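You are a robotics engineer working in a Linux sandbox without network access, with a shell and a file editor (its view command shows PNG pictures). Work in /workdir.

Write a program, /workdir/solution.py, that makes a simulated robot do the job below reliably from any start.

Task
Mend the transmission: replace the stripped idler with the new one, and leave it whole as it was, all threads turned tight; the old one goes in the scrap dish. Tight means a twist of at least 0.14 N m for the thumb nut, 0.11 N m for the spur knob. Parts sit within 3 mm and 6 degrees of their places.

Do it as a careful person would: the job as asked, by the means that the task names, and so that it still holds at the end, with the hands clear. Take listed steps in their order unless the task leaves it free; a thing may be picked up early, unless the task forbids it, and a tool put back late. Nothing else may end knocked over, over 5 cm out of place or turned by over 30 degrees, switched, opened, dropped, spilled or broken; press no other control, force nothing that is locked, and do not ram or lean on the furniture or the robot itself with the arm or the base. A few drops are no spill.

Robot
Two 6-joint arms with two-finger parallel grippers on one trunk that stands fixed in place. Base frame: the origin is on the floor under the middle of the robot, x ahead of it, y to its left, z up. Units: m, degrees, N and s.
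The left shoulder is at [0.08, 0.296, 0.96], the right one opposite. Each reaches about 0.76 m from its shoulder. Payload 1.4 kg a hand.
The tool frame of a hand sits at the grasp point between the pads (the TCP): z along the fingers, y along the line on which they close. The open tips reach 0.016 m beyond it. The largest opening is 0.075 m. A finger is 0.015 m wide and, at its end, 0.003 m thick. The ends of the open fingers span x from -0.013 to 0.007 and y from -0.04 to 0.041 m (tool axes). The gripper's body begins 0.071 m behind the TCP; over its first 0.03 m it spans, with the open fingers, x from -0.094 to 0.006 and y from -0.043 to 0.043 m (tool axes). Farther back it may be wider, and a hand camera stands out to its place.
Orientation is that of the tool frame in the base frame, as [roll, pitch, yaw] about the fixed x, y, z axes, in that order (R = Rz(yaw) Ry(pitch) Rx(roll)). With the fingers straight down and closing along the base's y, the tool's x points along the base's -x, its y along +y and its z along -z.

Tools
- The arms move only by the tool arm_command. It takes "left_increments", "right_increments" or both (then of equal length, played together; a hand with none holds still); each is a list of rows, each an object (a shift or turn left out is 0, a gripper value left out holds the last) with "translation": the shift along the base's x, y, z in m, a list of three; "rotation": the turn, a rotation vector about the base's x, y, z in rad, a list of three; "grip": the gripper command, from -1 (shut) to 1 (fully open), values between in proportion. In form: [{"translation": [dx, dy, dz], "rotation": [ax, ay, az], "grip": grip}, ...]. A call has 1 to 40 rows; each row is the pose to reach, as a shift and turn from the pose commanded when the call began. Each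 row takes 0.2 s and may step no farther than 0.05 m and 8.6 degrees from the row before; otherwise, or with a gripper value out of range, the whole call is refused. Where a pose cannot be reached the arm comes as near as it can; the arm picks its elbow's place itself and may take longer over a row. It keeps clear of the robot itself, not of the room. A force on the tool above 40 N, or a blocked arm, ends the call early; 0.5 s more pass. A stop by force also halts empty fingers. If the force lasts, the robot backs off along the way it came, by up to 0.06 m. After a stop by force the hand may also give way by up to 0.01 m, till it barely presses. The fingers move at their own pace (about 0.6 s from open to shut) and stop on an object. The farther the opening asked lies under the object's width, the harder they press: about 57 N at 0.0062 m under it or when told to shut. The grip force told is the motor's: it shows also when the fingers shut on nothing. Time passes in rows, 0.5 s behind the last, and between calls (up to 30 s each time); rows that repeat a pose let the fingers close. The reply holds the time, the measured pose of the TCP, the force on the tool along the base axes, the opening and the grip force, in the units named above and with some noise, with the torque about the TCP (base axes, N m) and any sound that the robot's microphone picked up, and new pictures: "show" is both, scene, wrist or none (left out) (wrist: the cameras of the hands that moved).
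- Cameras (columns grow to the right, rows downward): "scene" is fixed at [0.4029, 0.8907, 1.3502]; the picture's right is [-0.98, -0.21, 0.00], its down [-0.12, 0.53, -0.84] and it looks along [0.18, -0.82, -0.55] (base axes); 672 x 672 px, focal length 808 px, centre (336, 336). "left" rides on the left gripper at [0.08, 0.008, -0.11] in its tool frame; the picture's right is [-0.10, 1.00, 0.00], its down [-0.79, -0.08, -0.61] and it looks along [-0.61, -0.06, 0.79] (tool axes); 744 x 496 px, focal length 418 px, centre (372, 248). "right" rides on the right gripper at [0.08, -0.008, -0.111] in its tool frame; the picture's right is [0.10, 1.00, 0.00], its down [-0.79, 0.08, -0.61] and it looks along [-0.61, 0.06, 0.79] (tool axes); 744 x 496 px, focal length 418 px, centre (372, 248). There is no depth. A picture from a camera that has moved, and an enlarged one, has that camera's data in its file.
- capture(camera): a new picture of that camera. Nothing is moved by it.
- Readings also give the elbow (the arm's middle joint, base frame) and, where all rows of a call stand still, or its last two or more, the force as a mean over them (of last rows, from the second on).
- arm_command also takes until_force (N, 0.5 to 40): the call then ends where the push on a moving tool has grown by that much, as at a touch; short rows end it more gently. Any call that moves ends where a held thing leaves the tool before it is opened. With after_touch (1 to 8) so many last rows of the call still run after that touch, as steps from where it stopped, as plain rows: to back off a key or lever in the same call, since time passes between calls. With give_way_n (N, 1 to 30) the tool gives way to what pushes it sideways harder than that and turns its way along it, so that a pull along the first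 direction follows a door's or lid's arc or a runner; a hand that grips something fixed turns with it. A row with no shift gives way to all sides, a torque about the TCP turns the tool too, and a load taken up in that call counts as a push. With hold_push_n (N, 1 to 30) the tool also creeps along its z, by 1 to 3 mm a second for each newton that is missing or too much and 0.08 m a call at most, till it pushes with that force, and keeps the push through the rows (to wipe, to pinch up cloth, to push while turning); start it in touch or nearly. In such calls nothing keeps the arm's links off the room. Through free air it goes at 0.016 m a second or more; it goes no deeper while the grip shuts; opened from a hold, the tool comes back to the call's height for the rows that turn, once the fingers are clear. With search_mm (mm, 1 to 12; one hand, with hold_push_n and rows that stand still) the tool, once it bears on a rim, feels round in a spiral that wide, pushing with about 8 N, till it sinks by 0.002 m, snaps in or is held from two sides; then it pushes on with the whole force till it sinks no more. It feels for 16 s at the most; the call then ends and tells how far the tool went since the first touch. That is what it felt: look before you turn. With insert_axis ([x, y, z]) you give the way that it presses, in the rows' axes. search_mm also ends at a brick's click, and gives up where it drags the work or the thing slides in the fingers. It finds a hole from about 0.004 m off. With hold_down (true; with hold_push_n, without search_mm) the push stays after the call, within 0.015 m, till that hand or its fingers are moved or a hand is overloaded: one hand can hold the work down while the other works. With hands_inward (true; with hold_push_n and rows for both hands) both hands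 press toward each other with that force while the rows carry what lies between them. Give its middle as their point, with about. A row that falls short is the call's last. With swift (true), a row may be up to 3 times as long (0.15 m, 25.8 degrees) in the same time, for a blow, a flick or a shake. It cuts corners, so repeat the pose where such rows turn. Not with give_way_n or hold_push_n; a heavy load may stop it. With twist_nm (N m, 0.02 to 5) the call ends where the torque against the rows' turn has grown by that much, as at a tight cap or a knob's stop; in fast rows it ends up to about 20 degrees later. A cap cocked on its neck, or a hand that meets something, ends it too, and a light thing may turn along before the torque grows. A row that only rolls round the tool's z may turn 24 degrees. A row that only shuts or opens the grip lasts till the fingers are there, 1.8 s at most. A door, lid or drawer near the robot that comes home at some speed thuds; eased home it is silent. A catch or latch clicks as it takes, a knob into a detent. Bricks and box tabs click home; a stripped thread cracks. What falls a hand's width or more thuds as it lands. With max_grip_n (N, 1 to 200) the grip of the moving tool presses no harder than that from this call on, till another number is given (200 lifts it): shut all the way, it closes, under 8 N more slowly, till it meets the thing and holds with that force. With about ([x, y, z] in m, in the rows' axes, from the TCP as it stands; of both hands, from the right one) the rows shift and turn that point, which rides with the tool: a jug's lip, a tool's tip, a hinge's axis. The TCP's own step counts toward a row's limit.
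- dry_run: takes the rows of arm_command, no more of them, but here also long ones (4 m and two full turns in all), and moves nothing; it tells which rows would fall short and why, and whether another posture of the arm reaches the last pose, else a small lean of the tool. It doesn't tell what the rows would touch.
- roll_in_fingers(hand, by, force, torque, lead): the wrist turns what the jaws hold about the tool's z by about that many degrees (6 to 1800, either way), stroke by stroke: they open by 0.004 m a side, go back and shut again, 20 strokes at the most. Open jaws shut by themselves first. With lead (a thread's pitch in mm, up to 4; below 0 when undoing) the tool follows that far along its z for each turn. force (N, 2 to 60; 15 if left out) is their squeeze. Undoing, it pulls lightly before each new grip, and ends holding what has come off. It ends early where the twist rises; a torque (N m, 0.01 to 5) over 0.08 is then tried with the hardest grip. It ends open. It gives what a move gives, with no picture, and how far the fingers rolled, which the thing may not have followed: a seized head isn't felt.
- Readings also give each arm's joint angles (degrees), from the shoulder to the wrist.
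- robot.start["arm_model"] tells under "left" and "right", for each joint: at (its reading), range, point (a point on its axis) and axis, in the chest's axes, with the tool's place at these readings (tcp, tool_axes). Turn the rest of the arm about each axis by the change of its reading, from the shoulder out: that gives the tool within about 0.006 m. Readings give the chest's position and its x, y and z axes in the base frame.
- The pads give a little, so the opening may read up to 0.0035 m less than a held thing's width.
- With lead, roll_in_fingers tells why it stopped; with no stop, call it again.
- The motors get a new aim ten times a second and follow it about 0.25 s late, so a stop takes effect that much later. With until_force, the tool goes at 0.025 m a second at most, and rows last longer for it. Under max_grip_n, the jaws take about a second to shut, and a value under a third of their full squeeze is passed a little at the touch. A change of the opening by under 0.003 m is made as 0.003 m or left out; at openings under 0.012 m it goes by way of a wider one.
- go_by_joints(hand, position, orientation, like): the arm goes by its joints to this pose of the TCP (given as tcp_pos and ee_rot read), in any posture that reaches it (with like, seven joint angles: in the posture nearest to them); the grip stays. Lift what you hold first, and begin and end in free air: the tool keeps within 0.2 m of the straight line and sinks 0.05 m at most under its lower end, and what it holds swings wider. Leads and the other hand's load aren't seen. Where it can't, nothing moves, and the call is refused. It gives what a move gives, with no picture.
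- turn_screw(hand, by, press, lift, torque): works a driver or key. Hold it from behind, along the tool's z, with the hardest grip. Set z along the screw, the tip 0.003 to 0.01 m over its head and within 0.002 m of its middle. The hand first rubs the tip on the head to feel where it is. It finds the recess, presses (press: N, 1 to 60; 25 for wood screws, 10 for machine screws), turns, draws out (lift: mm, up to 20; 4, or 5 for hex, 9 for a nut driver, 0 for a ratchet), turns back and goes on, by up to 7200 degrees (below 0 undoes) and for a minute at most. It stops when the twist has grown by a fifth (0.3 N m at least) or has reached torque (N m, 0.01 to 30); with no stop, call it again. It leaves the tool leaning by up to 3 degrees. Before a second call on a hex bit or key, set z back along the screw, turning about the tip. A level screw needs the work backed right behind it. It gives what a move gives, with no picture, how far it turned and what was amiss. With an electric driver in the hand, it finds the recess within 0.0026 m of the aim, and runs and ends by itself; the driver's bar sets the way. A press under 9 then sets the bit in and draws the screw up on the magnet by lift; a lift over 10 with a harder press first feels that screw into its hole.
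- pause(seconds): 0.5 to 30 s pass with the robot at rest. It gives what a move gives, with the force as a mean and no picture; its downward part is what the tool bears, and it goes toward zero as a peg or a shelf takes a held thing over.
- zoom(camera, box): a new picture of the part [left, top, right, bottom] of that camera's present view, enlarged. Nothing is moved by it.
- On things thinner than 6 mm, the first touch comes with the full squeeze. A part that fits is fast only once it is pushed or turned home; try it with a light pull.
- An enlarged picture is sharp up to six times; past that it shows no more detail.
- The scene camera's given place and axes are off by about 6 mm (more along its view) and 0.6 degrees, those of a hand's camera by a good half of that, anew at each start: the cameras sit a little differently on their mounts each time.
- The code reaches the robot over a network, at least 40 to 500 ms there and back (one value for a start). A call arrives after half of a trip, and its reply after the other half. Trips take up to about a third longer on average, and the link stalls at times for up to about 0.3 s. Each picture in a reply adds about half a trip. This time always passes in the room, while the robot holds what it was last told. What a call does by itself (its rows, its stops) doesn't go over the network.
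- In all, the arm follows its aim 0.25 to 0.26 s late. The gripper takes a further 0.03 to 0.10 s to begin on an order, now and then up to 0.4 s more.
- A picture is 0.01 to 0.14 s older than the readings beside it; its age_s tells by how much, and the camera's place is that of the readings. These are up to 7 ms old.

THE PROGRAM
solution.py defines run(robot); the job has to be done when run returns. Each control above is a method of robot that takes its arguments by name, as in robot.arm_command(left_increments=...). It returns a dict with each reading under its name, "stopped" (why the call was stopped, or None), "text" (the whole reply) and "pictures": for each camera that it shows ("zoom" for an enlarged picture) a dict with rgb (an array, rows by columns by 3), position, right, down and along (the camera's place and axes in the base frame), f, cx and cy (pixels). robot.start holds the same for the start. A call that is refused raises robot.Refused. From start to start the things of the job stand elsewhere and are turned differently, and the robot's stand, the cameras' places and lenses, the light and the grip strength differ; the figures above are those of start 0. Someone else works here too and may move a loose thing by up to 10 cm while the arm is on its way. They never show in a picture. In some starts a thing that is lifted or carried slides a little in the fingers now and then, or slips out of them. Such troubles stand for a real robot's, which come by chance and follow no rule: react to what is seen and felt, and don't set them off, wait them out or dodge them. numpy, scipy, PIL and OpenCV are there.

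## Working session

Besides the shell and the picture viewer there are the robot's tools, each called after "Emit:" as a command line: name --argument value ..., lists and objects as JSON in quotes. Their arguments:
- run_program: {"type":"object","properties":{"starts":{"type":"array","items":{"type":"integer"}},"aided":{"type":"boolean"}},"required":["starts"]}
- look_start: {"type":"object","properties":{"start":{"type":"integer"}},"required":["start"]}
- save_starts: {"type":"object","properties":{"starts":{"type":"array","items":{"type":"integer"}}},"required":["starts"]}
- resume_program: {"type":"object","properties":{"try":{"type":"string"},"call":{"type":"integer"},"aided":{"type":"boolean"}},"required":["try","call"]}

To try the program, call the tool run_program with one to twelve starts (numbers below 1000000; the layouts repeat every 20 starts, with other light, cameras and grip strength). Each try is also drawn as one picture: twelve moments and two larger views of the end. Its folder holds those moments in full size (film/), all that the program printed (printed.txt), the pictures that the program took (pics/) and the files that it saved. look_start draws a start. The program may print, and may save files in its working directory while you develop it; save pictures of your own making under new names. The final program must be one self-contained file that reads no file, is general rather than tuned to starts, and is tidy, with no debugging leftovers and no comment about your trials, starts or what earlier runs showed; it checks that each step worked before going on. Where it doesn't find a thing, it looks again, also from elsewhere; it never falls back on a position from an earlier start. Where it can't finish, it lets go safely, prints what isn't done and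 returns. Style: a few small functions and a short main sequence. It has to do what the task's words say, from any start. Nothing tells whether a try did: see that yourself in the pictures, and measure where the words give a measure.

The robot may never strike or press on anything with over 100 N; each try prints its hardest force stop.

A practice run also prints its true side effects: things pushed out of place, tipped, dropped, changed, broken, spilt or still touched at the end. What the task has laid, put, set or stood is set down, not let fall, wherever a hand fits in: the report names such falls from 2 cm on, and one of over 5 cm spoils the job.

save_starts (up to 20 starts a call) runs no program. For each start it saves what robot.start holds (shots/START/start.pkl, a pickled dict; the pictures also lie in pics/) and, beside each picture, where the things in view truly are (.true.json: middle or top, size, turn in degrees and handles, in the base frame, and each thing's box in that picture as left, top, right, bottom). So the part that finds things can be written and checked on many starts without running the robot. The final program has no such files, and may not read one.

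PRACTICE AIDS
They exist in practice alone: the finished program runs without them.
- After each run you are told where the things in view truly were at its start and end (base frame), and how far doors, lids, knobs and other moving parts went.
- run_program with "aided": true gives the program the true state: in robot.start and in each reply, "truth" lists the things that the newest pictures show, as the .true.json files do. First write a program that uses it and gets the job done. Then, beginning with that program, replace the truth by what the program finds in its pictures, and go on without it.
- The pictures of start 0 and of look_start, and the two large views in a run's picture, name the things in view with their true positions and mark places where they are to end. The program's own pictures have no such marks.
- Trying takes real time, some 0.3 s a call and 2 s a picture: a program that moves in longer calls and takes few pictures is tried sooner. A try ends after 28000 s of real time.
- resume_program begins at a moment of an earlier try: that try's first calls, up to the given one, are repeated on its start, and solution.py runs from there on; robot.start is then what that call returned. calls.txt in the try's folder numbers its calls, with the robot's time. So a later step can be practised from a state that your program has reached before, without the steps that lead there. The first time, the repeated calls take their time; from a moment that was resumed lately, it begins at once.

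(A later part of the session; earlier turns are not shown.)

```bash
cd /workdir; cat dev/arm.py dev/main.py
```

```text
# ---------------------------------------------------------------- the arm

TABLE = 0.74  # a first guess at the table's height; the gearbox gives the true one
OPEN = 0.075
STIFFNESS = np.array([80, 80, 80, 30, 10, 10])  # of the joints, in N m per rad
GRASP = np.array([-0.5, 0, 10.5]) * MM  # the middle of the pads' ends, in the tool's axes
# A finger's contour as its camera sees it, and its root, in the tool's axes with y counted from the pad.
FINGER = np.array([(-31, 0, -18.8), (-24.5, 0, -8.5), (-19, 0, .3), (-9.5, 0, 11.6), (-5, 0, 15.8), (5, 0, 16),
                   (5, 3.1, 16), (5, 7.5, -9), (5, 13.8, -25.6), (5, 20.4, -42)]) * MM
ROOT = np.array([(-60, 0, -60), (5, 26, -58)]) * MM
BODY = np.array([(x, y, -55) for x in (-94, -69, -44, -19, 6) for y in range(-90, 91, 15)]) * MM
CAMERA = np.array([(x, y, -90) for x in range(20, 111, 15) for y in range(-30, 31, 15)]) * MM


def hand_at(point, yaw, lean):
    """The tool's pose with its pads on a point, its fingers leaning forward about their closing line."""
    axes = turn(Z * np.radians(yaw)) @ turn(Y * np.radians(180 - lean))
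    return pose(point - axes @ GRASP, axes)


def increment(start, end):
    way = gap(start, end)
    return {'translation': way[:3].tolist(), 'rotation': way[3:].tolist()}


def finger_edges(width):
    rows = []
    for side in (-1, 1):
        line = (FINGER + Y * width / 2) * (1, side, 1)
        for a, b in zip(line, line[1:]):
            count = int(norm(b - a) / (0.8 * MM))
            rows += [[*(a + (b - a) * (i + .5) / count), *(side * (b - a) / norm(b - a)), 1, 0, 0] for i in range(count)]
    return np.array(rows)


class Arm:
    """One arm, with what its camera has shown of the joints' errors. Its poses are true ones, not readings."""

    def __init__(self, robot, side):
        self.robot, self.side = robot, side
        model, chest = robot.start['arm_model'][side], np.array(robot.start['chest position'])
        self.joints = [i for i, axis in enumerate(model['axis']) if any(axis)]
        self.rest, self.limits = (np.radians(model[key])[self.joints] for key in ('at', 'range'))
        self.points, self.axes = np.array(model['point'])[self.joints] + chest, np.array(model['axis'])[self.joints]
        self.rest_pose = pose(model['tcp'] + chest, Rotation.from_matrix(np.transpose(model['tool_axes'])).as_matrix())
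        self.errors, self.box, self.lessons = np.zeros(6), pose(TABLE * Z), 0
        self.doubt = np.diag(np.r_[np.full(6, 0.03), 0.05, 0.05, 0.02, 0.1] ** 2)
        self.part, self.held, self.lean, self.caution = None, None, 0, 0.
        self.note(robot.start)
        self.command, self.aim = self.read, self.tool
        picture = Picture(robot.start['pictures'][side])
        self.f, self.size = picture.f, np.array(picture.free.shape[::-1])
        self.lens, self.knows_lens = inv(self.read) @ picture.pose, False
        self.find_lens(picture)

    def note(self, reply):
        self.reply = reply  # dev
        read = {key[len(self.side) + 1:]: value for key, value in reply.items() if key.startswith(self.side)}
        self.read = pose(read['tcp_pos'], Rotation.from_euler('xyz', read['ee_rot'], degrees=True).as_matrix())
        self.posture, self.angles = list(read['joint angles']), np.radians(read['joint angles'])[self.joints]
        self.width, self.push, self.twist = read['grip_width'], read['wrist_force'][2], read['ft_torque'][2]

    def forward(self, angles):
        """The tool's pose in the base frame at these joint angles, and how it moves with each."""
        chain, points, axes = np.eye(4), [], []
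        for point, axis, angle in zip(self.points, self.axes, angles - self.rest):
            points.append(apply(chain, point))
            axes.append(chain[:3, :3] @ axis)
            chain = chain @ pose(point, turn(axis * angle)) @ pose(-point)
        tool = chain @ self.rest_pose
        return tool, np.c_[np.cross(axes, tool[:3, 3] - points), axes].T

    def solve(self, target):
        """Joint angles for a pose, and whether they get there."""
        angles, scale = self.rest.copy(), np.repeat([1, 0.2], 3)
        for _ in range(20):
            tool, rate = self.forward(angles)
            miss, rate = gap(tool, self.box @ target) * scale, rate * scale[:, None]
            if norm(miss) < 1e-4:
                break
            step = np.linalg.solve(rate.T @ rate + 1e-4 * np.eye(6), rate.T @ miss)
            angles = np.clip(angles + step / max(1, 2 * abs(step).max()), *self.limits.T)
        return angles, norm(miss) < 1e-3

    def reaches(self, target, bend=42):
        """Whether the arm takes a pose well clear of the trunk, with its elbow bent and room left at each joint."""
        points = apply(self.box @ target, [(0, 0, 0), (0.11, 0, -0.12), (-0.094, 0.06, -0.07), (-0.094, -0.06, -0.07)])
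        if (points[:, 0] - [0.235, *np.where(points[1:, 2] < 0.89, 0.175, 0.135)]).min() < self.caution:
            return False
        angles, solved = self.solve(target)
        room = np.minimum(angles - self.errors - self.limits[:, 0], self.limits[:, 1] - angles + self.errors)
        return solved and room.min() > np.radians(5) + 2 * self.caution and angles[2] > np.radians(bend)

    def could_run(self, *targets):
        """Whether the robot tells that the arm would get through these poses."""
        if not all(self.solve(target)[1] for target in targets):
            return False
        rows = [increment(self.command, self.order(target, 0)) for target in targets]
        return 'fall short' not in self.robot.dry_run(**{self.side + '_increments': rows})['text']

    @property
    def tool(self):
        return inv(self.box) @ self.forward(self.angles + self.errors)[0] @ inv(self.forward(self.angles)[0]) @ self.read

    @property
    def load(self):
        return self.tool @ self.held

    def order(self, target, press):
        """The pose to command so that the tool truly gets to the target, and presses straight down there (N)."""
        angles = self.solve(target)[0]
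        tool, rate = self.forward(angles)
        return self.forward(angles - self.errors - press * rate[2] / STIFFNESS)[0] @ inv(tool) @ self.box @ target

    def go(self, *steps, speed=1., press=0., **options):
        """Runs through steps, each a pose for the tool or an opening of the jaws. True if twist_nm ended them."""
        rows, last = [], self.command
        for step in steps:
            if np.ndim(step):
                way, self.aim = gap(last, self.order(step, press)), step
                count = int(max(norm(way[:3]) / 0.04, norm(way[3:]) / 0.145) / speed) + 1
                rows += [(moved(last, way * (i + 1) / count), {}) for i in range(count)]
                last = rows[-1][0]
            else:
                rows.append((last, {'grip': 2 * step / OPEN - 1}))
        for first in range(0, len(rows), 40):
            batch = rows[first:first + 40]
            increments = [{**increment(self.command, at), **more} for at, more in batch]
            reply = self.robot.arm_command(**{self.side + '_increments': increments}, **options)
            self.note(reply)
            self.command = batch[-1][0]
            if reply['stopped'] or 'out of reach' in reply['text']:
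                self.command, self.aim = self.read, self.tool
                if 'torque grew' in reply['text']:
                    return True
                self.caution += 0 if reply['stopped'] else 8 * MM
                raise Mishap(f'the {self.side} arm ' + (reply['stopped'] or 'fell short'))
        if self.part and self.is_empty():
            raise Mishap(f'the {self.part.name} is not in the fingers')
        return False

    def is_empty(self):
        return self.width < (4 * MM if self.part.dropped else 0.6 * self.part.width)

    def anchor(self):
        """Commands the present aim outright, so that later increments count from a known pose."""
        self.note(self.robot.go_by_joints(hand=self.side, position=self.command[:3, 3].tolist(), like=self.posture,
                                          orientation=Rotation.from_matrix(self.command[:3, :3]).as_euler('xyz', True).tolist()))

    def settle(self, target, within=MM, tries=12, axes=(1, 1, 0.6)):
        """Nudges the aim until the tool is at the target despite sag and friction."""
        for _ in range(tries):
            miss = gap(self.tool, target) * (*axes, 1, 1, 1)
            if norm(miss * np.repeat([1, 0.04], 3)) < within:
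                break
            self.go(moved(self.aim, 0.55 * gap(self.tool, target) * (*np.sign(axes), 1, 1, 1)))

    def look(self, around=None, radius=None):
        """A picture from the hand's camera, enlarged around a point if one is given, with the hand masked."""
        if around is None:
            reply = self.robot.capture(camera=self.side)
        else:
            point = apply(inv(self.tool @ self.lens), around)
            half = self.size * np.clip(self.f * radius / point[2] / self.size[1], 1 / 12, 1 / 2)
            middle = np.clip(self.f * point[:2] / point[2] + self.size / 2, half, self.size - half)
            reply = self.robot.zoom(camera=self.side, box=np.r_[middle - half, middle + half].round().astype(int).tolist())
        picture = Picture(next(iter(reply['pictures'].values())))
        if around is None and not self.knows_lens:
            self.find_lens(picture)
        picture.pose = self.tool @ self.lens
        picture.hide(apply(inv(self.lens), BODY))
        for side in (-1, 1):
            picture.hide(apply(inv(self.lens), (np.vstack([FINGER, ROOT]) + Y * self.width / 2) * (1, side, 1)))
        return picture

    def find_lens(self, picture):
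        """Learns from the fingers' contours where the camera truly sits on the hand."""
        view, share = fit(picture, lambda view: finger_edges(self.width), [inv(self.lens)], GRASP, (4 * MM, 0.001), 40)
        if share > 0.8:
            self.lens, self.knows_lens = inv(view), True

    def learn(self, seen):
        """Updates the joints' errors and the gearbox's pose from where the gearbox seems to be."""
        tool = self.box @ self.tool
        miss = gap(tool, self.box @ inv(seen) @ self.tool)
        rate = np.zeros((6, 10))
        rate[:, :6] = self.forward(self.angles + self.errors)[1]
        rate[:3, 6:9], rate[:, 9] = -np.eye(3), -np.r_[np.cross(Z, (tool - self.box)[:3, 3]), Z]
        doubt = self.doubt + np.diag(np.r_[np.full(6, 0.003), np.zeros(4)] ** 2)
        gain = doubt @ rate.T @ inv(rate @ doubt @ rate.T + np.diag(np.repeat([0.2 * MM, 0.002], 3) ** 2))
        step, self.doubt = gain @ miss, doubt - gain @ rate @ doubt
        self.errors, self.box = self.errors + step[:6], moved(self.box, np.r_[step[6:9], Z * step[9]])
        self.lessons += 1


# ---------------------------------------------------------------- the job

def recover(bench):
    """Lifts the hand clear after a mishap. A loose part that it still holds stays in it."""
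    arm, part = bench.active, bench.active.part
    if part and not part.fitted and arm.is_empty():
        part.place, part.dropped, arm.part = levelled(arm.load), True, None
    if not arm.part or part.fitted:
        arm.part = None
        arm.go(np.clip(arm.width + 0.012, 0.02, OPEN))
    arm.go(raised(arm.aim), speed=0.15)
    arm.anchor()


def attempt(bench, step, *things, tries=7):
    """Runs a step, anew after each mishap, and tells whether it worked."""
    for again in range(tries):
        try:
            if again:
                recover(bench)
                checkpoint(bench, 'recovered')  # dev
            step(bench, *things)
            return True
        except (Mishap, bench.left.robot.Refused) as mishap:
            print(f'Trouble: {mishap}')
            say('MISHAP', mishap, arm=bench.active)  # dev
            bench.active.look()  # dev
            bench.active.robot.capture(camera='scene')  # dev
            truths('')  # dev
    return False


def withdraw(bench):
    """Sets down what is still held, and takes the hands clear."""
    arm = bench.active
    if arm.part and not attempt(bench, park, arm.part, [(arm, arm.lean)], tries=2):
        lower(arm, levelled(arm.load), spin_of(arm.aim))
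        release(arm)
    rest(arm)


def plan(bench):
    knob, spur, left_nut, right_nut, cover, old, new = bench.parts
    return [('find the gearbox', find_gearbox), ('look over the table', survey),
            *((f'find the {thing.name}', search, thing) for thing in (new, bench.dish)),
            *((f'take off the {part.name}', lay_aside, part) for part in (knob, spur, left_nut, right_nut, cover)),
            (f'scrap the {old.name}', scrap, old),
            *((f'fit the {part.name}', refit, part) for part in (new, cover, left_nut, right_nut, spur, knob))]


def run(robot):
    bench = Bench(robot)
    steps = plan(bench)
    for done, (_, step, *things) in enumerate(steps):
        if skip(bench, done): continue  # dev
        if not attempt(bench, step, *things):
            print('Not done:', ', '.join(name for name, *_ in steps[done:]))
            print('FAILED at step', done)  # dev
            attempt(bench, recover, tries=1)
            break
    attempt(bench, withdraw)
```

```bash
cd /workdir; sed -n 1,380p dev/job.py
```

```text
# ---------------------------------------------------------------- the bench: getting about and finding things

CARRY = 0.105  # the pads' height at which a held part clears the gearbox
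LEANS = (20, 25, 15, 30, 10, 35)
CELL = 5 * MM
GRID = np.stack(np.meshgrid(np.arange(-0.3, 0.2, CELL), np.arange(-0.4, 0.4, CELL), [0.], indexing='ij'), -1)[:, :, 0]
STATIONS = [np.array([x, y, TABLE]) for x in (0.44, 0.3, 0.58) for y in (0.15, -0.08, 0.36, -0.3)]  # base frame
AROUND = np.vstack([np.eye(3), -np.eye(3)])
SIGHT_LINE = np.array([0, -0.28, 1])  # the camera's ray through the part of its picture that the fingers leave free


class Bench:
    def __init__(self, robot):
        self.left, self.right = self.arms = Arm(robot, 'left'), Arm(robot, 'right')
        self.active = self.right
        self.parts, self.dish = make_parts(), Dish('scrap dish')
        self.bare = np.zeros(GRID.shape[:2], bool)

    def gearbox(self):
        return BASE + [solid for part in self.parts if part.fitted for solid in part.placed()]

    def loose(self, *but):
        apart = (*but, self.left.part, self.right.part)
        return [thing for thing in (*self.parts, self.dish)
                if thing.place is not None and not thing.fitted and thing not in apart]

    def solids(self, *but):
        return self.gearbox() + [solid for thing in self.loose(*but) for solid in thing.placed()]

    def holder(self, part):
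        return next((arm for arm in self.arms if arm.part is part), None)


def raised(hand, height=CARRY):
    return shifted(hand, Z * max(0, height - apply(hand, GRASP)[2]))


def can_work(arm, hand):
    return arm.reaches(hand) and arm.reaches(raised(hand), bend=28)


def can_just_work(arm, hand):
    sides = (shifted(hand, np.array([side, 0, -1]) * (5 * MM + arm.caution)) for side in (-1, 1))
    return arm.could_run(raised(arm.aim), raised(hand), *sides)


def travel(arm, target, *first):
    """Goes to a pose at the height for carrying, turning the wrist the way that it has room for."""
    start, end = raised(arm.aim), raised(target)
    near, far = (turned(one, one[:3, 3], (spin_of(other) - spin_of(one)) / 2) for one, other in ((start, end), (end, start)))
    arm.go(start, *first, moved(near, gap(near, far) / 2), end, target)


def rest(arm):
    travel(arm, inv(arm.box) @ hand_at(np.array([0.29, 0.45 if arm.side == 'left' else -0.45, TABLE + 0.2]), 0, 12))


def use(bench, arm):
    """Takes the other arm out of the way."""
    if bench.active is not arm:
        rest(bench.active)
        bench.active = arm
    return arm


def easy_yaws(arm, point, yaws=None):
    """Yaws for the hand at a point, the easiest for the arm first."""
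    way = point - apply(inv(arm.box), arm.points[0])
    bearing = np.degrees(np.arctan2(way[1], way[0]))
    return sorted((yaw for yaw in yaws or range(-120, 121, 15) if abs(yaw - bearing) < 115),
                  key=lambda yaw: abs(yaw - 0.7 * bearing))


def viewpoint(arm, point, distance):
    """A pose from which the arm's camera sees a point of the table, or None."""
    for yaw in easy_yaws(arm, point)[:9]:
        for lean in (12, 20, 30, 3):
            hand = hand_at(np.zeros(3), yaw, lean)
            hand = shifted(hand, point - apply(hand @ arm.lens, distance * SIGHT_LINE / norm(SIGHT_LINE)))
            if apply(hand, GRASP)[2] >= CARRY and arm.reaches(hand):
                return hand
    return None


def hide(picture, points):
    picture.hide(apply(inv(picture.pose), points))


def hide_lookalikes(bench, picture, thing):
    for other in (*bench.parts, bench.dish):
        if other is not thing and other.colour == thing.colour and other.place is not None:
            hide(picture, apply(other.place, other.corners))


def sight(bench, arm):
    """Takes a picture. Where it shows the gearbox, the arm learns from it where its hand truly is."""
    picture = arm.look()
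    if arm.part:
        margin = AROUND * (18 if arm.part.dropped else 6) * MM
        hide(picture, apply(arm.load, [corner + side for corner in arm.part.corners for side in margin]))
    if picture.shows(picture.project(apply(inv(picture.pose), BASE[2].corners()))).mean() > 0.2:
        spread, search = ((0.02, 0.06), 0.12) if arm.lessons < 2 else ((4 * MM, 0.015), 8 * MM)
        seen, share = locate(picture, bench.gearbox(), [np.eye(4)], spread, search)
        if share > 0.6:
            arm.learn(seen)
            picture.pose = arm.tool @ arm.lens
    return picture


def scan(bench, arm):
    """Takes a picture and notes where it shows bare table."""
    picture = sight(bench, arm)
    pixels = picture.project(apply(inv(picture.pose), GRID))
    steep = norm((GRID - picture.pose[:3, 3])[..., :2], axis=-1) < 1.8 * picture.pose[2, 3]
    wood = cv2.medianBlur((picture.colours() == WOOD).astype(np.uint8), 5)
    bench.bare = np.where(picture.shows(pixels) & steep, picture.sample(wood, pixels) > 0, bench.bare)
    return picture


def scan_at(bench, arm, point, distance):
    """Goes to scan a point of the table, if the arm can."""
    view = viewpoint(arm, np.array(point), distance)
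    if view is None:
        return None
    travel(use(bench, arm), view)
    return scan(bench, arm)


def find_gearbox(bench):
    arm, spur = use(bench, bench.left), bench.parts[1]
    for station in STATIONS:
        view = viewpoint(arm, apply(inv(arm.box), station), 0.36)
        if view is None:
            continue
        travel(arm, view)
        picture = arm.look()
        for point in blobs(picture, spur.colour, spur.seat[2, 3], spur.radius, on_wood=False):
            guesses = [pose(point) @ spin(yaw) @ pose(-spur.seat[:3, 3] * (1, 1, 0)) for yaw in range(0, 360, 15)]
            seen, share = locate(picture, bench.gearbox(), guesses, (0.01, 0.05), 0.015)
            if share > 0.7:
                level = levelled(seen)
                arm.box, arm.aim = arm.box @ level, inv(level) @ arm.aim
                arm.learn(inv(level) @ seen)
                return
    raise Mishap('the gearbox was not found')


def survey(bench):
    """Has both arms look at the gearbox and at the table about it from several sides."""
    left, right = bench.arms
    for point in ((-0.02, 0.16, 0), (-0.08, 0.03, 0)):
        scan_at(bench, left, point, 0.33)
    for point, yaw in (((-0.05, 0, 0.11), -20), ((0, 0.03, 0.11), -70)):
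        for hand in [hand for lean in LEANS if left.reaches(hand := hand_at(np.array(point), yaw, lean))][:1]:
            travel(use(bench, left), hand)
            scan(bench, left)
    right.box, right.doubt[6:, 6:] = left.box, left.doubt[6:, 6:]
    right.aim = right.tool
    for distance in (0.5, 0.42, 0.34, 0.26):
        scan_at(bench, right, (0, -0.04, 0), distance)


def spins(place, period, step):
    """Guesses at the turn of a thing that is the same again after its period."""
    return [place @ spin(angle) for angle in np.arange(-period / 2, period / 2 - 0.1, step)] if period else [place]


def inspect(arm, part, guess, spread, search, ground=WOOD, hidden=()):
    """The pose of a part from an enlarged picture, or None."""
    picture = arm.look(apply(guess, 0.7 * part.height * Z), part.radius + search + 4 * MM)
    for solid in hidden:
        hide(picture, solid.corners())
    pitch = part.teeth and 360 / part.teeth
    place, share = locate(picture, part.detail, spins(guess, pitch, pitch / 6), spread, search, ground)
    if share < part.likeness:
        return None
    if isinstance(part, Spur):
        bore = locate(picture, HEXAGON, spins(place, 60, 10), (0.2 * MM, 0.03), 0.3 * MM)[0]
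        place = place @ spin(spin_of(inv(place) @ bore))
    return place


def spot(bench, arm, picture, thing):
    """Notes where the picture shows a loose thing, and tells whether it does."""
    hide(picture, BASE[0].corners())
    hide(picture, np.vstack([solid.corners() for solid in bench.gearbox()[2:]]))
    for other in bench.loose(thing):
        if other.colour == thing.colour and other.radius < 0.03:
            hide(picture, apply(other.place, other.corners))
    turns = [spin(angle) for angle in (range(-90, 90, 12) if thing.oblong else [0])]
    before = spin(0 if thing.place is None else spin_of(thing.place))
    fits = [locate(picture, thing.solids, [pose(point) @ before @ more for more in turns], (6 * MM, 0.04),
                   0.6 * thing.radius) for point in blobs(picture, thing.colour, 0.7 * thing.height, thing.radius)]
    for place, share in sorted(fits, key=lambda found: -found[1]):
        if share > 0.55 and (thing.oblong or inspect(arm, thing, place, (6 * MM, 0.04), 4 * MM) is not None):
            top = picture.project(apply(inv(picture.pose) @ place, thing.height * Z))
            thing.place = pose(picture.at_height(top, thing.height) * (1, 1, 0)) @ spin(spin_of(place))
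            return True
    return False


def tour(bench, start):
    """A point of the table and then all stations, the nearest to it first."""
    stations = [apply(inv(bench.left.box), station) * (1, 1, 0) for station in STATIONS]
    return sorted([start, *stations], key=lambda point: norm(point - start))


def search(bench, thing, spot=spot):
    """Looks for a loose thing where it was last, then from station to station."""
    last = np.array([-0.05, -0.15, 0]) if thing.place is None else thing.place[:3, 3] * (1, 1, 0)
    for point in tour(bench, last):
        for arm in sorted(bench.arms, key=lambda arm: arm is not bench.active):
            picture = scan_at(bench, arm, point, 0.33)
            if picture and spot(bench, arm, picture, thing):
                say('found', thing.name, thing.place[:3, 3] * 1e3, spin_of(thing.place), tilt_of(thing.place), err(bench, thing))  # dev
                return
            if picture:
                break
    thing.dropped = True
    raise Mishap(f'the {thing.name} was not found')


# ---------------------------------------------------------------- choosing how to hold

def is_clear(arm, hand, opening, solids):
    """Whether the open hand and its camera's view of the pads stay clear of some solids."""
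    outline = np.vstack([finger_edges(opening)[::4, :3], BODY, CAMERA, np.linspace(GRASP, arm.lens[:3, 3], 30)[4:]])
    return not any(solid.covers(apply(hand, outline), 5 * MM) for solid in solids)


def stances(bench, ways, part, point, yaws=None, test=can_work, but=None):
    """Yields for each way (arm, lean) that has one a pose in which it holds the part with its foot on the point."""
    solids = bench.solids(part, but)
    for arm, lean in ways:
        for yaw in yaws or easy_yaws(arm, point)[:11]:
            hand = hand_at(point + part.grasp, yaw, lean)
            if is_clear(arm, hand, part.opening, solids) and test(arm, hand):
                yield arm, lean, hand
                break


def best_stances(bench, takers, *where, **more):
    """Easy stances, those of the takers first; failing these, one at the edge of an arm's reach."""
    easy = [(arm, lean) for lean in (*LEANS, 40) for arm in bench.arms if (arm, lean) not in takers]
    edge = [(arm, lean) for lean in (0, 40, 10, 30) for arm in bench.arms]
    return (list(stances(bench, takers + easy, *where, **more))
            or list(islice(stances(bench, edge, *where, test=can_just_work, **more), 1)))


def grip_yaws(part):
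    """The yaws from which a part with flats can be gripped, first the one that keeps its turn. Else None."""
    if part.period < 60:
        return None
    steps = sorted(range(-120, 121, part.period) if part.period < 360 else [0], key=abs)
    return [(spin_of(part.place) + part.yaws[0] + step + 180) % 360 - 180 for step in steps]


def seat_yaws(arm, lean, part):
    return [yaw for yaw in part.yaws if can_work(arm, hand_at(apply(part.seat, part.grasp), yaw, lean))]


def fitters(bench, part):
    """The ways (arm, lean) to work on the part at its seat, the best first."""
    counts = {lean: min(len(seat_yaws(bench.left, lean, part)), 8) for lean in LEANS}
    if not any(counts.values()):
        raise Mishap(f'the seat of the {part.name} is out of reach')
    return [(bench.left, lean) for lean in sorted(LEANS, key=lambda lean: -counts[lean])
            if counts[lean] > 0.6 * max(counts.values())]


def room(bench):
    """How far each point of the grid lies from all that is not bare table."""
    free = cv2.distanceTransform(np.pad(bench.bare, 1).astype(np.uint8), cv2.DIST_L2, 5)[1:-1, 1:-1] * CELL
    for thing in bench.loose():
        free = np.minimum(free, norm(GRID - thing.place[:3, 3], axis=-1) - thing.radius)
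    return free


def parking(bench, arm, part, takers):
    """A cell of the grid where the held part has room and one of the takers can reach it, and a yaw for the hand."""
    best = (-0.1, 0.05, 0) if takers[0][0] is arm else apply(inv(arm.box), (0.33, 0, TABLE))
    backward = part.oblong and arm.held[1, 0] < 0  # then it is turned far, to be taken from its other end next
    for margin in (25 * MM, 12 * MM):
        cells = [tuple(3 * cell) for cell in np.argwhere(room(bench)[::3, ::3] > part.radius + margin)]
        for cell in sorted(cells, key=lambda cell: norm(GRID[cell] - best)):
            yaws = easy_yaws(arm, GRID[cell])[::-1] if backward else None
            for *_, hand in stances(bench, [(arm, arm.lean)], part, GRID[cell], yaws):
                if any(stances(bench, takers[:3], part, GRID[cell])):
                    return cell, spin_of(hand)
    return None, None


# ---------------------------------------------------------------- picking up and setting down

SHUT = 0.


def close_in(arm, hand, on_face=False):
    """Lowers the open fingers about a part, on a gear until their tips rest on its face."""
    above = shifted(hand, 0.013 * Z)
    arm.go(above)
    arm.settle(above, 1.3 * MM)
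    arm.go(shifted(arm.aim, -0.013 * Z), speed=0.15)
    arm.settle(hand, tries=8, axes=(1, 1, 0 if on_face else 0.6))
    if on_face:
        arm.go(shifted(arm.aim, -7 * MM * Z), speed=0.1)


def grip(arm, part, place):
    """Shuts the fingers on a part that stands at this place."""
    arm.go(SHUT, max_grip_n=50)
    say('grip', part.name, arm=arm)  # dev
    if abs(arm.width - part.width) > 2.5 * MM:
        raise Mishap(f'the fingers missed the {part.name}')
    held = inv(arm.tool) @ place
    arm.part, arm.held = part, shifted(held, -Y * apply(held, part.grasp)[1])


def check_grip(arm):
    """Looks how the part now sits in the fingers, and tells whether it was made out."""
    place = inspect(arm, arm.part, arm.load, (2 * MM, 0.05), 6 * MM, GREY)
    if place is not None:
        say('in hand', arm.part.name, gap(arm.load, place) * [1e3, 1e3, 1e3, 57.3, 57.3, 57.3], err(arm, arm.part, place))  # dev
        arm.held = inv(arm.tool) @ place
    else: say('MISHAP? not made out in hand', arm.part.name)  # dev
    return place is not None


def release(arm):
    part, arm.part = arm.part, None
    arm.go(arm.aim, arm.aim, max(part.opening, arm.width + 8 * MM))
    arm.go(shifted(arm.aim, 0.03 * Z))


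def carrying(arm, place, yaw, period=0):
    """The tool's pose, at about this yaw, that has the held part at a place, but for a turn by its period."""
    angle = yaw - spin_of(place @ inv(arm.held))
    angle = (angle + 180) % 360 - 180
    return place @ spin(round(angle / period) * period if period else angle) @ inv(arm.held)


def pick(bench, part, takers):
    """Picks a part off the table. If it is no longer where it was, it is only looked for."""
    choices = best_stances(bench, takers, part, part.place[:3, 3], grip_yaws(part))
    if not choices:
        return turn_over(bench, part)
    arm, arm.lean, hand = choices[0]
    say('pick', part.name, arm.side, arm.lean, spin_of(hand))  # dev
    travel(use(bench, arm), shifted(hand, 0.03 * Z), part.opening)
    place = inspect(arm, part, part.place, (4 * MM, 0.02), 0.012)
    if place is None:
        return search(bench, part)
    say('seen', part.name, gap(part.place, place) * [1e3, 1e3, 1e3, 57.3, 57.3, 57.3], err(arm, part, place))  # dev
    yaw = spin_of(hand) + (spin_of(inv(part.place) @ place) if grip_yaws(part) else 0)
    place = levelled(place, place[2, 3])
    close_in(arm, hand_at(apply(place, part.grasp), yaw, arm.lean), part.teeth)
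    grip(arm, part, place)
    arm.go(shifted(arm.aim, 0.03 * Z))


def hover(bench, arm, place, yaw):
    """Brings the held part above a place, and gives a picture from there."""
    travel(arm, shifted(carrying(arm, place, yaw), 0.06 * Z))
    check_grip(arm)
    return scan(bench, arm)


def lower(arm, place, yaw):
    """Lowers the held part toward a place until it is borne, and tells whether that was about there."""
    arm.go(shifted(carrying(arm, place, yaw), 0.012 * Z), speed=0.4)
    heights, push = [arm.load[2, 3] - place[2, 3]], arm.push
    while (len(heights) < 4 or heights[-4] - heights[-1] > 2.5 * MM) and heights[-1] > -0.02 and arm.push < push + 11:
        arm.go(shifted(arm.aim, -4 * MM * Z), speed=0.07)
        heights.append(arm.load[2, 3] - place[2, 3])
    arm.go(shifted(arm.aim, 0.6 * (arm.tool - arm.aim)[2, 3] * Z))
    say('down', arm.part.name, arm.load[:3, 3] * 1e3, np.array(heights) * 1e3, arm=arm)  # dev
    return -0.02 < heights[-1] < 0.012
```

```bash
cd /workdir; sed -n 380,742p dev/job.py; cat dev/drop.py dev/x11.py
```

```text
def set_down(arm, place, yaw):
    if not lower(arm, place, yaw):
        raise Mishap(f'the {arm.part.name} did not come to rest where it should')
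    arm.part.place = levelled(arm.load, place[2, 3])
    release(arm)


def park(bench, part, takers):
    """Sets the held part on the table, at a place that a last look shows to be bare."""
    arm = use(bench, bench.holder(part))
    for station in tour(bench, np.array([-0.1, 0.2, 0])):
        cell, yaw = parking(bench, arm, part, takers)
        if cell is None:
            scan_at(bench, arm, station, 0.33)
            continue
        hover(bench, arm, pose(GRID[cell]), yaw)
        say('park', part.name, GRID[cell] * 1e3, yaw, room(bench)[cell] * 1e3)  # dev
        if room(bench)[cell] > part.radius + 8 * MM:
            return set_down(arm, pose(GRID[cell]), yaw)
    raise Mishap(f'no room was found for the {part.name}')


# ---------------------------------------------------------------- a part that was dropped

PERCHES = np.array([(x, y, 15 if x else 42) for x in (-32, 0, 32) for y in range(-90, 91, 36)]) * MM  # on the gearbox
ALL_LEANS = range(-30, 41, 10)


def rests(part):
    """The ways in which a part may have come to lie, as rotations."""
    if part.oblong:
        return [spin(spin_of(part.place) + yaw)[:3, :3] for yaw in range(-90, 90, 15)]
    sideways = [turn(Z * yaw) @ turn(X * tilt) for tilt, yaw in product(np.radians(part.tilts), np.radians(range(0, 360, 30)))]
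    return [np.eye(3), turn(X * np.pi), *sideways]


def rested(bench, eye, part, place):
    """The pose, near this one along the line of sight, in which the part rests on the table or the gearbox, or None."""
    def is_free(place):
        points = apply(place, [part.middle, *part.corners])
        return points[:, 2].min() > 0 and not any(solid.covers(points, -MM) for solid in solids)
    solids, ray, doubt = bench.gearbox(), apply(place, part.middle) - eye, max(0.25 * MM / part.radius, 6 * MM)
    places = [shifted(place, ray * rise / ray[2]) for rise in np.arange(-doubt, doubt, MM)]
    resting = [upper for under, upper in zip(places, places[1:]) if is_free(upper) and not is_free(under)]
    perched = part.oblong and norm(place[:2, 3]) < 0.15 and is_free(place)
    return min(resting, key=lambda other: norm(other - place), default=place if perched else None)


def make_out(bench, arm, part, guesses):
    """Yields poses near the guesses in which the part may lie, each with how much of a new picture it explains."""
    picture = arm.look(apply(guesses[0], part.middle), 8 * part.radius)
    hide_lookalikes(bench, picture, part)
    for place in guesses:
        for reach in (0.6, 0.1):
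            place, share = locate(picture, part.solids, [place], (0.01, 0.3), reach * part.radius, SHINY)
        score = (share - 0.4) * len(seen_edges(picture, inv(picture.pose) @ place, part.solids, SHINY))
        if share > 0.55 and score > 18:
            yield place, score


def hints(bench, picture, part):
    """Yields points at which a dropped part may show: by its shape on the gearbox, elsewhere by its colour."""
    yield apply(part.seat, part.middle)
    for perch in [] if part.oblong else PERCHES:
        guesses = [pose(perch, rest) @ pose(-part.middle) for rest in rests(part)[:2]]
        place, share = locate(picture, part.solids, guesses, (0.01, 0.05), 0.022, SHINY)
        if share > 0.65:
            yield apply(place, part.middle)
    hide_lookalikes(bench, picture, part)
    for solid in bench.gearbox() if part.colour in (WHITE, BLACK) else []:
        hide(picture, solid.corners())
    yield from (point + 0.01 * Z for point in blobs(picture, part.colour, 0.01, part.radius, False) if point[0] < 0.1)


def spot_dropped(bench, arm, picture, part):
    """Notes where the picture shows a part, on its post or lying anyhow, and tells whether it does."""
    tint, fits = (picture.colours() == part.colour).astype(np.float32), []
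    for point in hints(bench, picture, part):
        ray = (point - picture.pose[:3, 3]) / (point - picture.pose[:3, 3])[2]
        guesses = [pose(point + rise * ray, rest) @ pose(-part.middle) for rise in (0, 0.02) for rest in rests(part)]
        for seen, score in make_out(bench, arm, part, guesses):
            inner = picture.project(apply(inv(picture.pose) @ seen, [(part.corners + part.middle) / 2]))
            place = rested(bench, picture.pose[:3, 3], part, seen)
            if place is not None and picture.sample(tint, inner).mean() > 0.3:
                fits.append((place, score * (1 + 0.25 * place[:2, 2] @ part.place[:2, 2])))
    say('fits', *[f'{apply(f[0], part.middle) * 1e3} {tilt_of(f[0]):.0f} {f[1]:.0f};' for f in sorted(fits, key=lambda f: -f[1])[:5]])  # dev
    part.place = max(fits, key=lambda found: found[1], default=[part.place])[0]
    return bool(fits)


def body_grip(part, yaw, lean):
    """The tool's pose that has the pads on the widest of a part, however that lies."""
    return raised(hand_at(apply(part.place, part.middle), yaw, lean), 10 * MM)


def best_turn(bench, part, opening):
    """An arm, a yaw and a lean to take the part with, and the lean that then has it nearest to upright."""
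    def badness(plan):
        yaw, lean, then = plan
        held = inv(body_grip(part, yaw, lean)) @ part.place
        askew = abs(held[1, 2]) * norm(held[1, :2])
        return tilt_of(body_grip(part, yaw, then) @ held) + 100 * askew + 0.1 * (abs(lean - 20) + abs(then - 20) + abs(yaw) / 3)
    yaws = [(spin_of(part.place) + side) % 360 - 180 for side in (90, 270)] if part.oblong else range(-120, 121, 10)
    plans = [min(product([yaw], [lean], ALL_LEANS), key=badness) for yaw in yaws for lean in ALL_LEANS]
    solids = bench.solids(part, bench.dish)
    for slack, (yaw, lean, then), arm in product((0, 0.008, 0.025), sorted(plans, key=badness), bench.arms):
        hand = body_grip(part, yaw, lean)
        if is_clear(arm, shifted(hand, slack * Z), opening, solids) and can_work(arm, hand):
            return arm, yaw, lean, then
    raise Mishap(f'the {part.name} is out of reach')


def turn_over(bench, part):
    """Takes a part that is hard to get at, and puts it where there is room, as upright as the wrist allows."""
    opening, part.dropped = min(part.girth + 16 * MM, OPEN), True
    arm, yaw, lean, arm.lean = best_turn(bench, part, opening)
    say('turn over', part.name, arm.side, yaw, lean, arm.lean)  # dev
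    travel(use(bench, arm), shifted(body_grip(part, yaw, lean), 0.04 * Z), opening)
    found = next(make_out(bench, arm, part, [part.place]), None)
    if found is None:
        raise Mishap(f'the {part.name} does not show from close by')
    part.place = found[0]
    say('close up', apply(part.place, part.middle) * 1e3, tilt_of(part.place), found[1], err(bench, part))  # dev
    close_in(arm, shifted(body_grip(part, yaw, lean), 4 * MM * Z), on_face=True)
    arm.go(SHUT, max_grip_n=50)
    say('body grip', arm=arm)  # dev
    hand = body_grip(part, yaw, arm.lean)
    lying = hand @ inv(arm.tool) @ part.place
    foot = levelled(lying @ pose(part.middle), apply(lying, part.corners)[:, 2].min())
    arm.part, arm.held = part, inv(hand) @ foot
    arm.go(raised(arm.aim, CARRY + 0.025), speed=0.3)
    park(bench, part, fitters(bench, part))
    part.place = part.place @ inv(foot) @ lying


def rescue(bench, part):
    """Finds a dropped part, and turns it over unless it stands on its post or on the table."""
    search(bench, part, spot_dropped)
    tilt = tilt_of(part.place)
    if tilt < 12 and norm(gap(part.seat, part.place)[:2]) < 5 * MM:
        part.place, part.fitted, part.dropped = shifted(part.seat, Z * max(above_seat(part), 2 * PLAY)), True, False
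    elif tilt < 12 and part.place[2, 3] < 4 * MM:
        part.place, part.dropped = levelled(part.place), False
    elif tilt > 110 and not part.tilts:
        raise Mishap(f'the {part.name} lies upside down, and is too flat to be turned over')
    else:
        turn_over(bench, part)


# ---------------------------------------------------------------- taking off

PITCH, THREAD = 1 * MM, 6 * MM
PLAY = 2.5 * MM  # a part that seems no higher than this above its seat is on it


def above_seat(part):
    return part.place[2, 3] - part.seat[2, 3]


def look_at_post(bench, arm, part):
    """Tells whether a fitted part shows on its post, and notes how high it sits."""
    sight(bench, arm)
    truths(part.name[-3:])  # dev
    for guess in (part.place, *(shifted(part.seat, rise * MM * Z) for rise in (0, 7, 14, 21))):
        place = inspect(arm, part, guess, (2 * MM, 0.02), 5 * MM, GREY, SHAFT if isinstance(part, Idler) else ())
        if place is not None and norm(gap(part.seat, place)[:2]) < 5 * MM:
            eye = (arm.tool @ arm.lens)[:3, 3]
            ray, post = apply(place, part.height * Z) - eye, part.seat[:3, 3] - eye
            height = ray[2] * (post[:2] @ ray[:2]) / (ray[:2] @ ray[:2]) - post[2] - part.height
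            say('height', part.name, height * 1e3, (place[:3, 3] - part.seat[:3, 3]) * 1e3)  # dev
            part.place = shifted(part.seat, Z * (height if height > PLAY else 0))
            return True
    say('height: not seen', part.name)  # dev
    return False


def take_hold(bench, part, way):
    """Grips a fitted part, ready to turn it left (way 1) or right (-1). Gives the arm and the turn's end yaws."""
    arm, lean = fitters(bench, part)[0]
    use(bench, arm).lean = lean
    yaws = seat_yaws(arm, lean, part)[::way]
    say('take hold', part.name, arm.lean, yaws)  # dev
    travel(arm, hand_at(apply(part.place, part.grasp) + 0.025 * Z, yaws[0], lean), part.opening)
    seen = look_at_post(bench, arm, part)
    close_in(arm, hand_at(apply(part.place, part.grasp), yaws[0], lean), part.teeth)
    part.fitted = seen
    grip(arm, part, part.place)
    part.fitted = True
    return arm, yaws[0], yaws[-1]


def arc(point, start, end, lean):
    return [hand_at(point, yaw, lean) for yaw in np.linspace(start, end, int(abs(end - start) / 8) + 2)[1:]]


def stroke(arm, part, first, last, **options):
    """Turns the gripped part along its thread, and tells whether twist_nm ended that."""
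    stopped = arm.go(*arc(apply(part.place, part.grasp), first, last, arm.lean), **options)
    height = above_seat(part) + PITCH * (spin_of(arm.tool) - first) / 360
    part.place = shifted(part.seat, Z * np.clip(height, 0, THREAD))
    return stopped


def swing_back(arm, part, yaw):
    """Opens the fingers, turns them back about the part and grips it again."""
    point, arm.part = apply(part.place, part.grasp), None
    arm.go(arm.aim, arm.aim, part.opening, *arc(point, spin_of(arm.aim), yaw, arm.lean))
    arm.settle(hand_at(point, yaw, arm.lean), 1.5 * MM, tries=3)
    grip(arm, part, part.place)


def comes_off(arm, part):
    """Pulls lightly on the gripped part, and tells whether it follows. If not, it is pressed back."""
    aim = arm.aim
    arm.go(shifted(aim, 8 * MM * Z), press=-6, speed=0.3)
    say('pull', (arm.load - part.place)[2, 3] * 1e3, arm=arm)  # dev
    if (arm.load - part.place)[2, 3] < 7 * MM:
        arm.go(aim, press=4, speed=0.3)
        say('back', (arm.load - part.place)[2, 3] * 1e3, arm=arm)  # dev
    return (arm.load - part.place)[2, 3] > 3 * MM


def unscrew(arm, part, first, last):
    for _ in range(int(2 * THREAD / PITCH * 360 / (last - first))):
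        stroke(arm, part, first, last, press=2)
        if above_seat(part) > THREAD - 0.01 * MM and comes_off(arm, part):
            return
        swing_back(arm, part, first)
    raise Mishap(f'the {part.name} does not come off')


def take_off(bench, part):
    arm, first, last = take_hold(bench, part, 1)
    if part.twist:
        unscrew(arm, part, first, last)
    part.fitted = False
    arm.go(raised(arm.aim), speed=0.15)


def fetch(bench, part, takers):
    """Gets the part into the hand of one of the takers (arm, lean), by way of the table if need be."""
    for _ in range(12):
        arm = bench.holder(part)
        if arm and (arm, arm.lean) in takers and not part.dropped:
            checkpoint(bench, 'holding ' + part.name)  # dev
            return use(bench, arm)
        if arm:
            park(bench, part, takers)
        elif part.fitted:
            take_off(bench, part)
        elif part.dropped:
            rescue(bench, part)
        else:
            pick(bench, part, takers)
    raise Mishap(f'the {part.name} could not be picked up')


def lay_aside(bench, part):
    takers = fitters(bench, part)
    fetch(bench, part, takers)
    park(bench, part, takers)


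def scrap(bench, part):
    dish = bench.dish
    search(bench, dish)
    floor = pose(dish.place[:3, 3] + 4 * MM * Z)
    hands = {(arm, lean): hand for arm, lean, hand in best_stances(bench, [], part, floor[:3, 3], but=dish)}
    if not hands:
        raise Mishap(f'the {dish.name} is out of reach')
    arm = fetch(bench, part, list(hands))
    yaw = spin_of(hands[arm, arm.lean])
    guesses = [dish.place @ spin(angle) for angle in (0, -6, 6)]
    place, share = locate(hover(bench, arm, floor, yaw), dish.solids, guesses, (6 * MM, 0.04), 0.02)
    say('dish', share, gap(dish.place, place)[:3] * 1e3)  # dev
    if share < 0.55:
        raise Mishap(f'the {dish.name} is no longer where it was')
    set_down(arm, shifted(floor, gap(dish.place, place)[:3] * (1, 1, 0)), yaw)
    if inspect(arm, part, part.place, (4 * MM, 0.02), 0.012, RED) is None:
        raise Mishap(f'the {part.name} does not show in the {dish.name}')


# ---------------------------------------------------------------- putting on

def feel_home(bench, arm, hand):
    """Lowers the held part until the tool is at this pose. Where it is borne too early, it feels about in a spiral.

    The part is turned to and fro all the while, so that friction lets it slide.
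    """
    part, stuck, height = arm.part, 0, arm.tool[2, 3] - hand[2, 3]
    for k in range(36):
        turns = stuck // 2
        offset = 0.55 * MM * np.sqrt(turns) * np.array([np.cos(2.4 * turns), np.sin(2.4 * turns), 0])
        aim = moved(arm.aim, 0.6 * gap(arm.tool, shifted(hand, offset)))
        aim[2, 3] = arm.tool[2, 3] - (1 if stuck else 5) * MM
        arm.go(*(turned(aim, arm.load[:3, 3], side * part.rock) for side in (1, -1)), aim, press=5 if stuck else 0)
        before = arm.load[:3, 3]  # dev
        if part.twist or part.teeth and stuck:
            sight(bench, arm)
        last, height = height, arm.tool[2, 3] - hand[2, 3]
        say('  feel', k, stuck, before * 1e3, arm.load[:3, 3] * 1e3, height * 1e3, arm=arm)  # dev
        if last - height < MM:
            if stuck and height < 2 * MM and norm(gap(arm.tool, hand)[:2]) < 3.5 * MM:
                arm.go(aim)
                return
            stuck += 1
    raise Mishap(f'the {part.name} does not go home')


def put_on(bench, part):
    arm = fetch(bench, part, fitters(bench, part))
    yaws = seat_yaws(arm, arm.lean, part)
    home = shifted(part.seat, THREAD * Z) if part.twist else part.seat

    def over(height, aside=0.):
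        return carrying(arm, shifted(home, (0, aside, height - home[2, 3])), yaws[len(yaws) // 2], part.period)
    travel(arm, over(0.085))
    sight(bench, arm)
    if not check_grip(arm):
        park(bench, part, fitters(bench, part))
        raise Mishap(f'the {part.name} did not sit well in the fingers')
    if isinstance(part, Idler):  # on its way down it has to pass the shaft
        arm.go(over(0.06, -2.5 * MM))
        arm.settle(over(0.06, -2.5 * MM), 1.5 * MM)
    arm.go(shifted(arm.aim, Z * (part.post + 6 * MM - arm.load[2, 3])), speed=0.15)
    sight(bench, arm)
    arm.settle(over(part.post + 4 * MM))
    checkpoint(bench, 'over ' + part.name)  # dev
    feel_home(bench, arm, over(home[2, 3]))
    part.fitted, part.place = True, home
    release(arm)
    if not look_at_post(bench, arm, part):
        part.place = shifted(home, 2 * PLAY * Z)
    if not is_on(part):
        raise Mishap(f'the {part.name} is not on its seat')


def is_on(part):
    return part.fitted and above_seat(part) < PLAY + (THREAD if part.twist else 0)


def tighten(bench, part):
    """Turns a part down its thread until it has borne its twist in two strokes running."""
    arm, first, last = take_hold(bench, part, -1)
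    stops = 0
    for _ in range(int(2 * THREAD / PITCH * 360 / (first - last))):
        stops = stops + 1 if stroke(arm, part, first, last, press=3, twist_nm=part.twist) else 0
        say('stroke', stops, spin_of(arm.tool), part.place[2, 3] * 1e3, arm=arm)  # dev
        if stops == 2:
            break
        swing_back(arm, part, first)
    release(arm)
    if stops < 2 or not look_at_post(bench, arm, part) or above_seat(part) > PLAY:
        raise Mishap(f'the {part.name} does not get tight on its seat')


def refit(bench, part):
    if not is_on(part):
        put_on(bench, part)
    if part.twist:
        tighten(bench, part)


# ---- dev: lets carried things fall on purpose, to practise the recovery
import random
DROP=dict(p=0.3,n=0,rng=None,armed=None,part=None,steps=set(),most=4)
_go=Arm.go
def _dropping_go(self,*steps,speed=1.,press=0.,**options):
    d=DROP; part=self.part
    if d['rng'] is None: d['rng']=random.Random(int(abs(self.robot.start['left_tcp_pos'][0])*1e6+self.f*1e3)+NCALL[0]+SALT)
    rng=d['rng']
    if part is not d['part']:
        d['part']=part; d['armed']=rng.uniform(0.0,0.16) if part and rng.random()<d['p'] and d['n']<d['most'] and STEP[0] not in d['steps'] and not part.dropped else None
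    if part and not part.fitted and d['armed'] is not None and not press and not options and all(np.ndim(s) for s in steps):
        last=self.aim
        for i,s in enumerate(steps):
            way=gap(last,s); L=norm(way[:3])*(min(apply(s,GRASP)[2],apply(last,GRASP)[2])>0.06)
            if L>d['armed']:
                at=moved(last,way*d['armed']/L); d['armed']=None; d['n']+=1; d['steps'].add(STEP[0])
                _go(self,*steps[:i],at,speed=speed)
                say('DROP',part.name,self.load[:3,3]*1e3)
                self.part=None
                _go(self,part.width+0.006,moved(at,way*min(0.01/L,1)),self.aim,SHUT,SHUT)
                self.part=part
                self.robot.capture(camera='scene'); truths(part.name[-3:])
                raise Mishap('drop')
            d['armed']-=L; last=s
    return _go(self,*steps,speed=speed,press=press,**options)
Arm.go=_dropping_go
SALT=0


def attempt(bench, step, *things, tries=4, _attempt=attempt):
    return _attempt(bench, step, *things, tries=tries)
```

```bash
cd /workdir; cp -r dev bak/dev5; sed -i 's/^SALT=0/SALT=3/' dev/drop.py; sed -i 's/most=4/most=2/; s/p=0.3/p=0.2/' dev/drop.py; python3 mk.py main.py,drop.py,x11.py; cat dev/h9.py; cat /tmp/r.sh; cat dev/trace.py
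```

```text
"""RUN: where the things dropped on purpose landed"""
import sys,re,glob
import numpy as np
for f in sorted(glob.glob(f'/workdir/runs/{sys.argv[1]}*/log.txt')):
    L=open(f).read().split('\n')
    for i,l in enumerate(L):
        m=re.match(r'\[(\d+)\] DROP ([a-z ]+) \[([^\]]*)\]',l)
        if not m: continue
        at=np.array(m[3].split(),float); key={'new idler':'idler','cover':'transmission cover'}.get(m[2],'thumb nut' if 'nut' in m[2] else m[2])
        c=[]
        for t in [t for t in L[i+1:i+8] if 'truth' in t]:
            c+=[(np.array(a.split(),float),y,ti) for n,a,y,ti in re.findall(r' ?([a-z ]+) \[([^\]]*)\] (\S+) (\S+);',t.replace('truth','')) if n.strip()==key]
        c=min(c,key=lambda c:np.linalg.norm(c[0][:2]-at[:2])) if c else None
        print(f.split('/')[-2][4:],m[1],m[2],at.round(),'->',c and (c[0],c[2]))
for s in ${@:2}; do echo "=== $s"; grep -nE "DROP|fits |found|turn over|close up|body grip|MISHAP|down |pick |seen " runs/$1_start$s/log.txt | awk '/DROP/{f=1} f' | grep -v "fits$" | sed -E 's/\| [lr] t[0-9]+//; s/ Tz.* w / w /; s/ +/ /g' | cut -c1-210 | head -${N:-30}; done


# ---- development aids
import pickle, base64, zlib, time
np.set_printoptions(precision=1,suppress=True,linewidth=200)
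TR=[]; NCALL=[0]; STEP=[0]; SPY=[None]; RESUME=None
def trace(kind,**k):
    if k['ground']==SHINY and TR and TR[-1]['call']==NCALL[0]:
        if k['share']>TR[-1]['share']: TR[-1].update(view=k['view'],share=k['share'])
        return
    p=k.pop('picture'); k['png']=cv2.imencode('.png',p.rgb[...,::-1])[1]; k['free']=cv2.imencode('.png',p.free)[1]; k['cam']=(p.f,p.centre,p.pose)
    k['solids']=[dict(s.__dict__) for s in k['solids']]
    k['kind']=kind;k['call']=NCALL[0];k['step']=STEP[0];TR.append(k)
    g=min(k['guesses'],key=lambda g:norm(turn_of(p.pose@k['view']@inv(g)))); c=k['pivot']
    print(f"[{NCALL[0]}] #{len(TR)-1} n{len(k['solids'])} f{p.f:.0f} share {k['share']:.2f} d",(apply(p.pose@k['view'],c)-apply(g,c))*1e3,np.degrees(turn_of(p.pose@k['view']@inv(g))))
class Spy:
    def __init__(s,r): s.r=r; s.start=r.start; s.Refused=r.Refused; s.log=[]; s.truth={}; s.marks=[]; s.see(r.start)
    def see(s,o):
        if o.get('truth'): s.last=o['truth']
        for t in o.get('truth') or []:
            if 'cover' in t['name'] and 'origin' not in s.truth: s.truth['origin']=np.array([*t['centre'][:2],0.74])
    def __getattr__(s,n):
        f=getattr(s.r,n)
        def g(**k):
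            o=f(**k); NCALL[0]+=1; s.see(o)
            s.log.append((NCALL[0],n,k,{a:b for a,b in o.items() if a not in('pictures',)}))
            if o.get('stopped'): print(f'[{NCALL[0]}] STOPPED',o['stopped'])
            for l in o['text'].split('\n'):
                if n not in ('zoom','capture','dry_run') and not l.startswith(('t:','left_','right_','left joints','right joints','chest','stop')): print(f'[{NCALL[0]}] text:',l[:300])
            return o
        return g
def say(*a,arm=None):
    a=[round(float(x),1) if isinstance(x,(float,np.floating)) else x for x in a]
    if arm is not None:
        r=arm.reply; c=gap(arm.aim,arm.tool); s=arm.side
        a+=[f'| {s[0]} t{r["t"]:.0f} pads',apply(arm.tool,GRASP)*1e3,'lag',c[:3]*1e3,f'{np.degrees(c[5]):.1f} F',np.array(r[s+'_wrist_force']),f'Tz {arm.twist:.2f} w {arm.width*1e3:.1f} sq {r[s+"_grasp_force"]}']
    print(f'[{NCALL[0]}]',*a)
def err(_,thing,place=None):
    s=SPY[0]; place=thing.place if place is None else place
    if 'origin' not in s.truth: return ''
    key={'new idler':'idler','cover':'transmission cover'}.get(thing.name,'thumb nut' if 'nut' in thing.name else thing.name)
    c=apply(place,thing.height/2*Z)
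    ts=sorted([t for t in s.last if t['name']==key],key=lambda t:norm(t['centre']-s.truth['origin']-c))
    if not ts: return 'no truth'
    return f"err {(c-(ts[0]['centre']-s.truth['origin']))*1e3} yaw {ts[0]['yaw']} tilt {ts[0]['tilt']}"
def truths(*names):
    s=SPY[0]
    if 'origin' in s.truth: print('   truth',*[f"{t['name']} {(t['centre']-s.truth['origin'])*1e3} {t['yaw']} {t['tilt']};" for t in s.last if 'centre' in t and any(n in t['name'] for n in names)])
def checkpoint(bench,name):
    s=SPY[0]; things=[*bench.parts,bench.dish]
    arms=[{**{k:v for k,v in vars(a).items() if k not in('robot','part','reply')},'part':a.part and things.index(a.part),'reply':{k:v for k,v in a.reply.items() if k not in('pictures','arm_model')}} for a in bench.arms]
    state=dict(arms=arms,things=[{k:v for k,v in vars(t).items() if k in('fitted','place','seat','dropped')} for t in things],bare=bench.bare,active=bench.arms.index(bench.active),step=STEP[0],call=NCALL[0],truth=s.truth)
    s.marks.append((name,NCALL[0],STEP[0],pickle.dumps(state))); print(f'[{NCALL[0]}] == {name}')
def skip(bench,k):
    if RESUME and k<RESUME['step']: return True
    STEP[0]=k; checkpoint(bench,f'step {k}'); return False
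_run,_Bench=run,Bench
def Bench(robot):
    if not RESUME: return _Bench(robot)
    b=_Bench.__new__(_Bench); b.parts,b.dish=make_parts(),Dish('scrap dish'); things=[*b.parts,b.dish]
    for t,d in zip(things,RESUME['things']): vars(t).update(d)
    b.arms=[]
    for d in RESUME['arms']:
        a=Arm.__new__(Arm); vars(a).update(d); a.robot=robot; a.part=None if d['part'] is None else things[d['part']]; b.arms.append(a)
    b.left,b.right=b.arms; b.bare=RESUME['bare']; b.active=b.arms[RESUME['active']]; NCALL[0]=RESUME['call']; robot.truth=RESUME['truth']; robot.last=[]
    return b
def run(robot):
    s=SPY[0]=Spy(robot)
    import sys,io,traceback
    out=sys.stdout; sys.stdout=io.StringIO()
    try: _run(s)
    except Exception: traceback.print_exc(file=sys.stdout); print('FAILED at step',STEP[0])
    finally:
        txt=sys.stdout.getvalue(); sys.stdout=out; open('log.txt','w').write(txt)
        pickle.dump((TR,s.log,s.marks),open('trace.pkl','wb'))
        print('\n'.join(l.split('|')[0][:100] for l in txt.split('\n') if any(w in l for w in ('MISHAP','FAILED','Error','text:')))[-700:])
```

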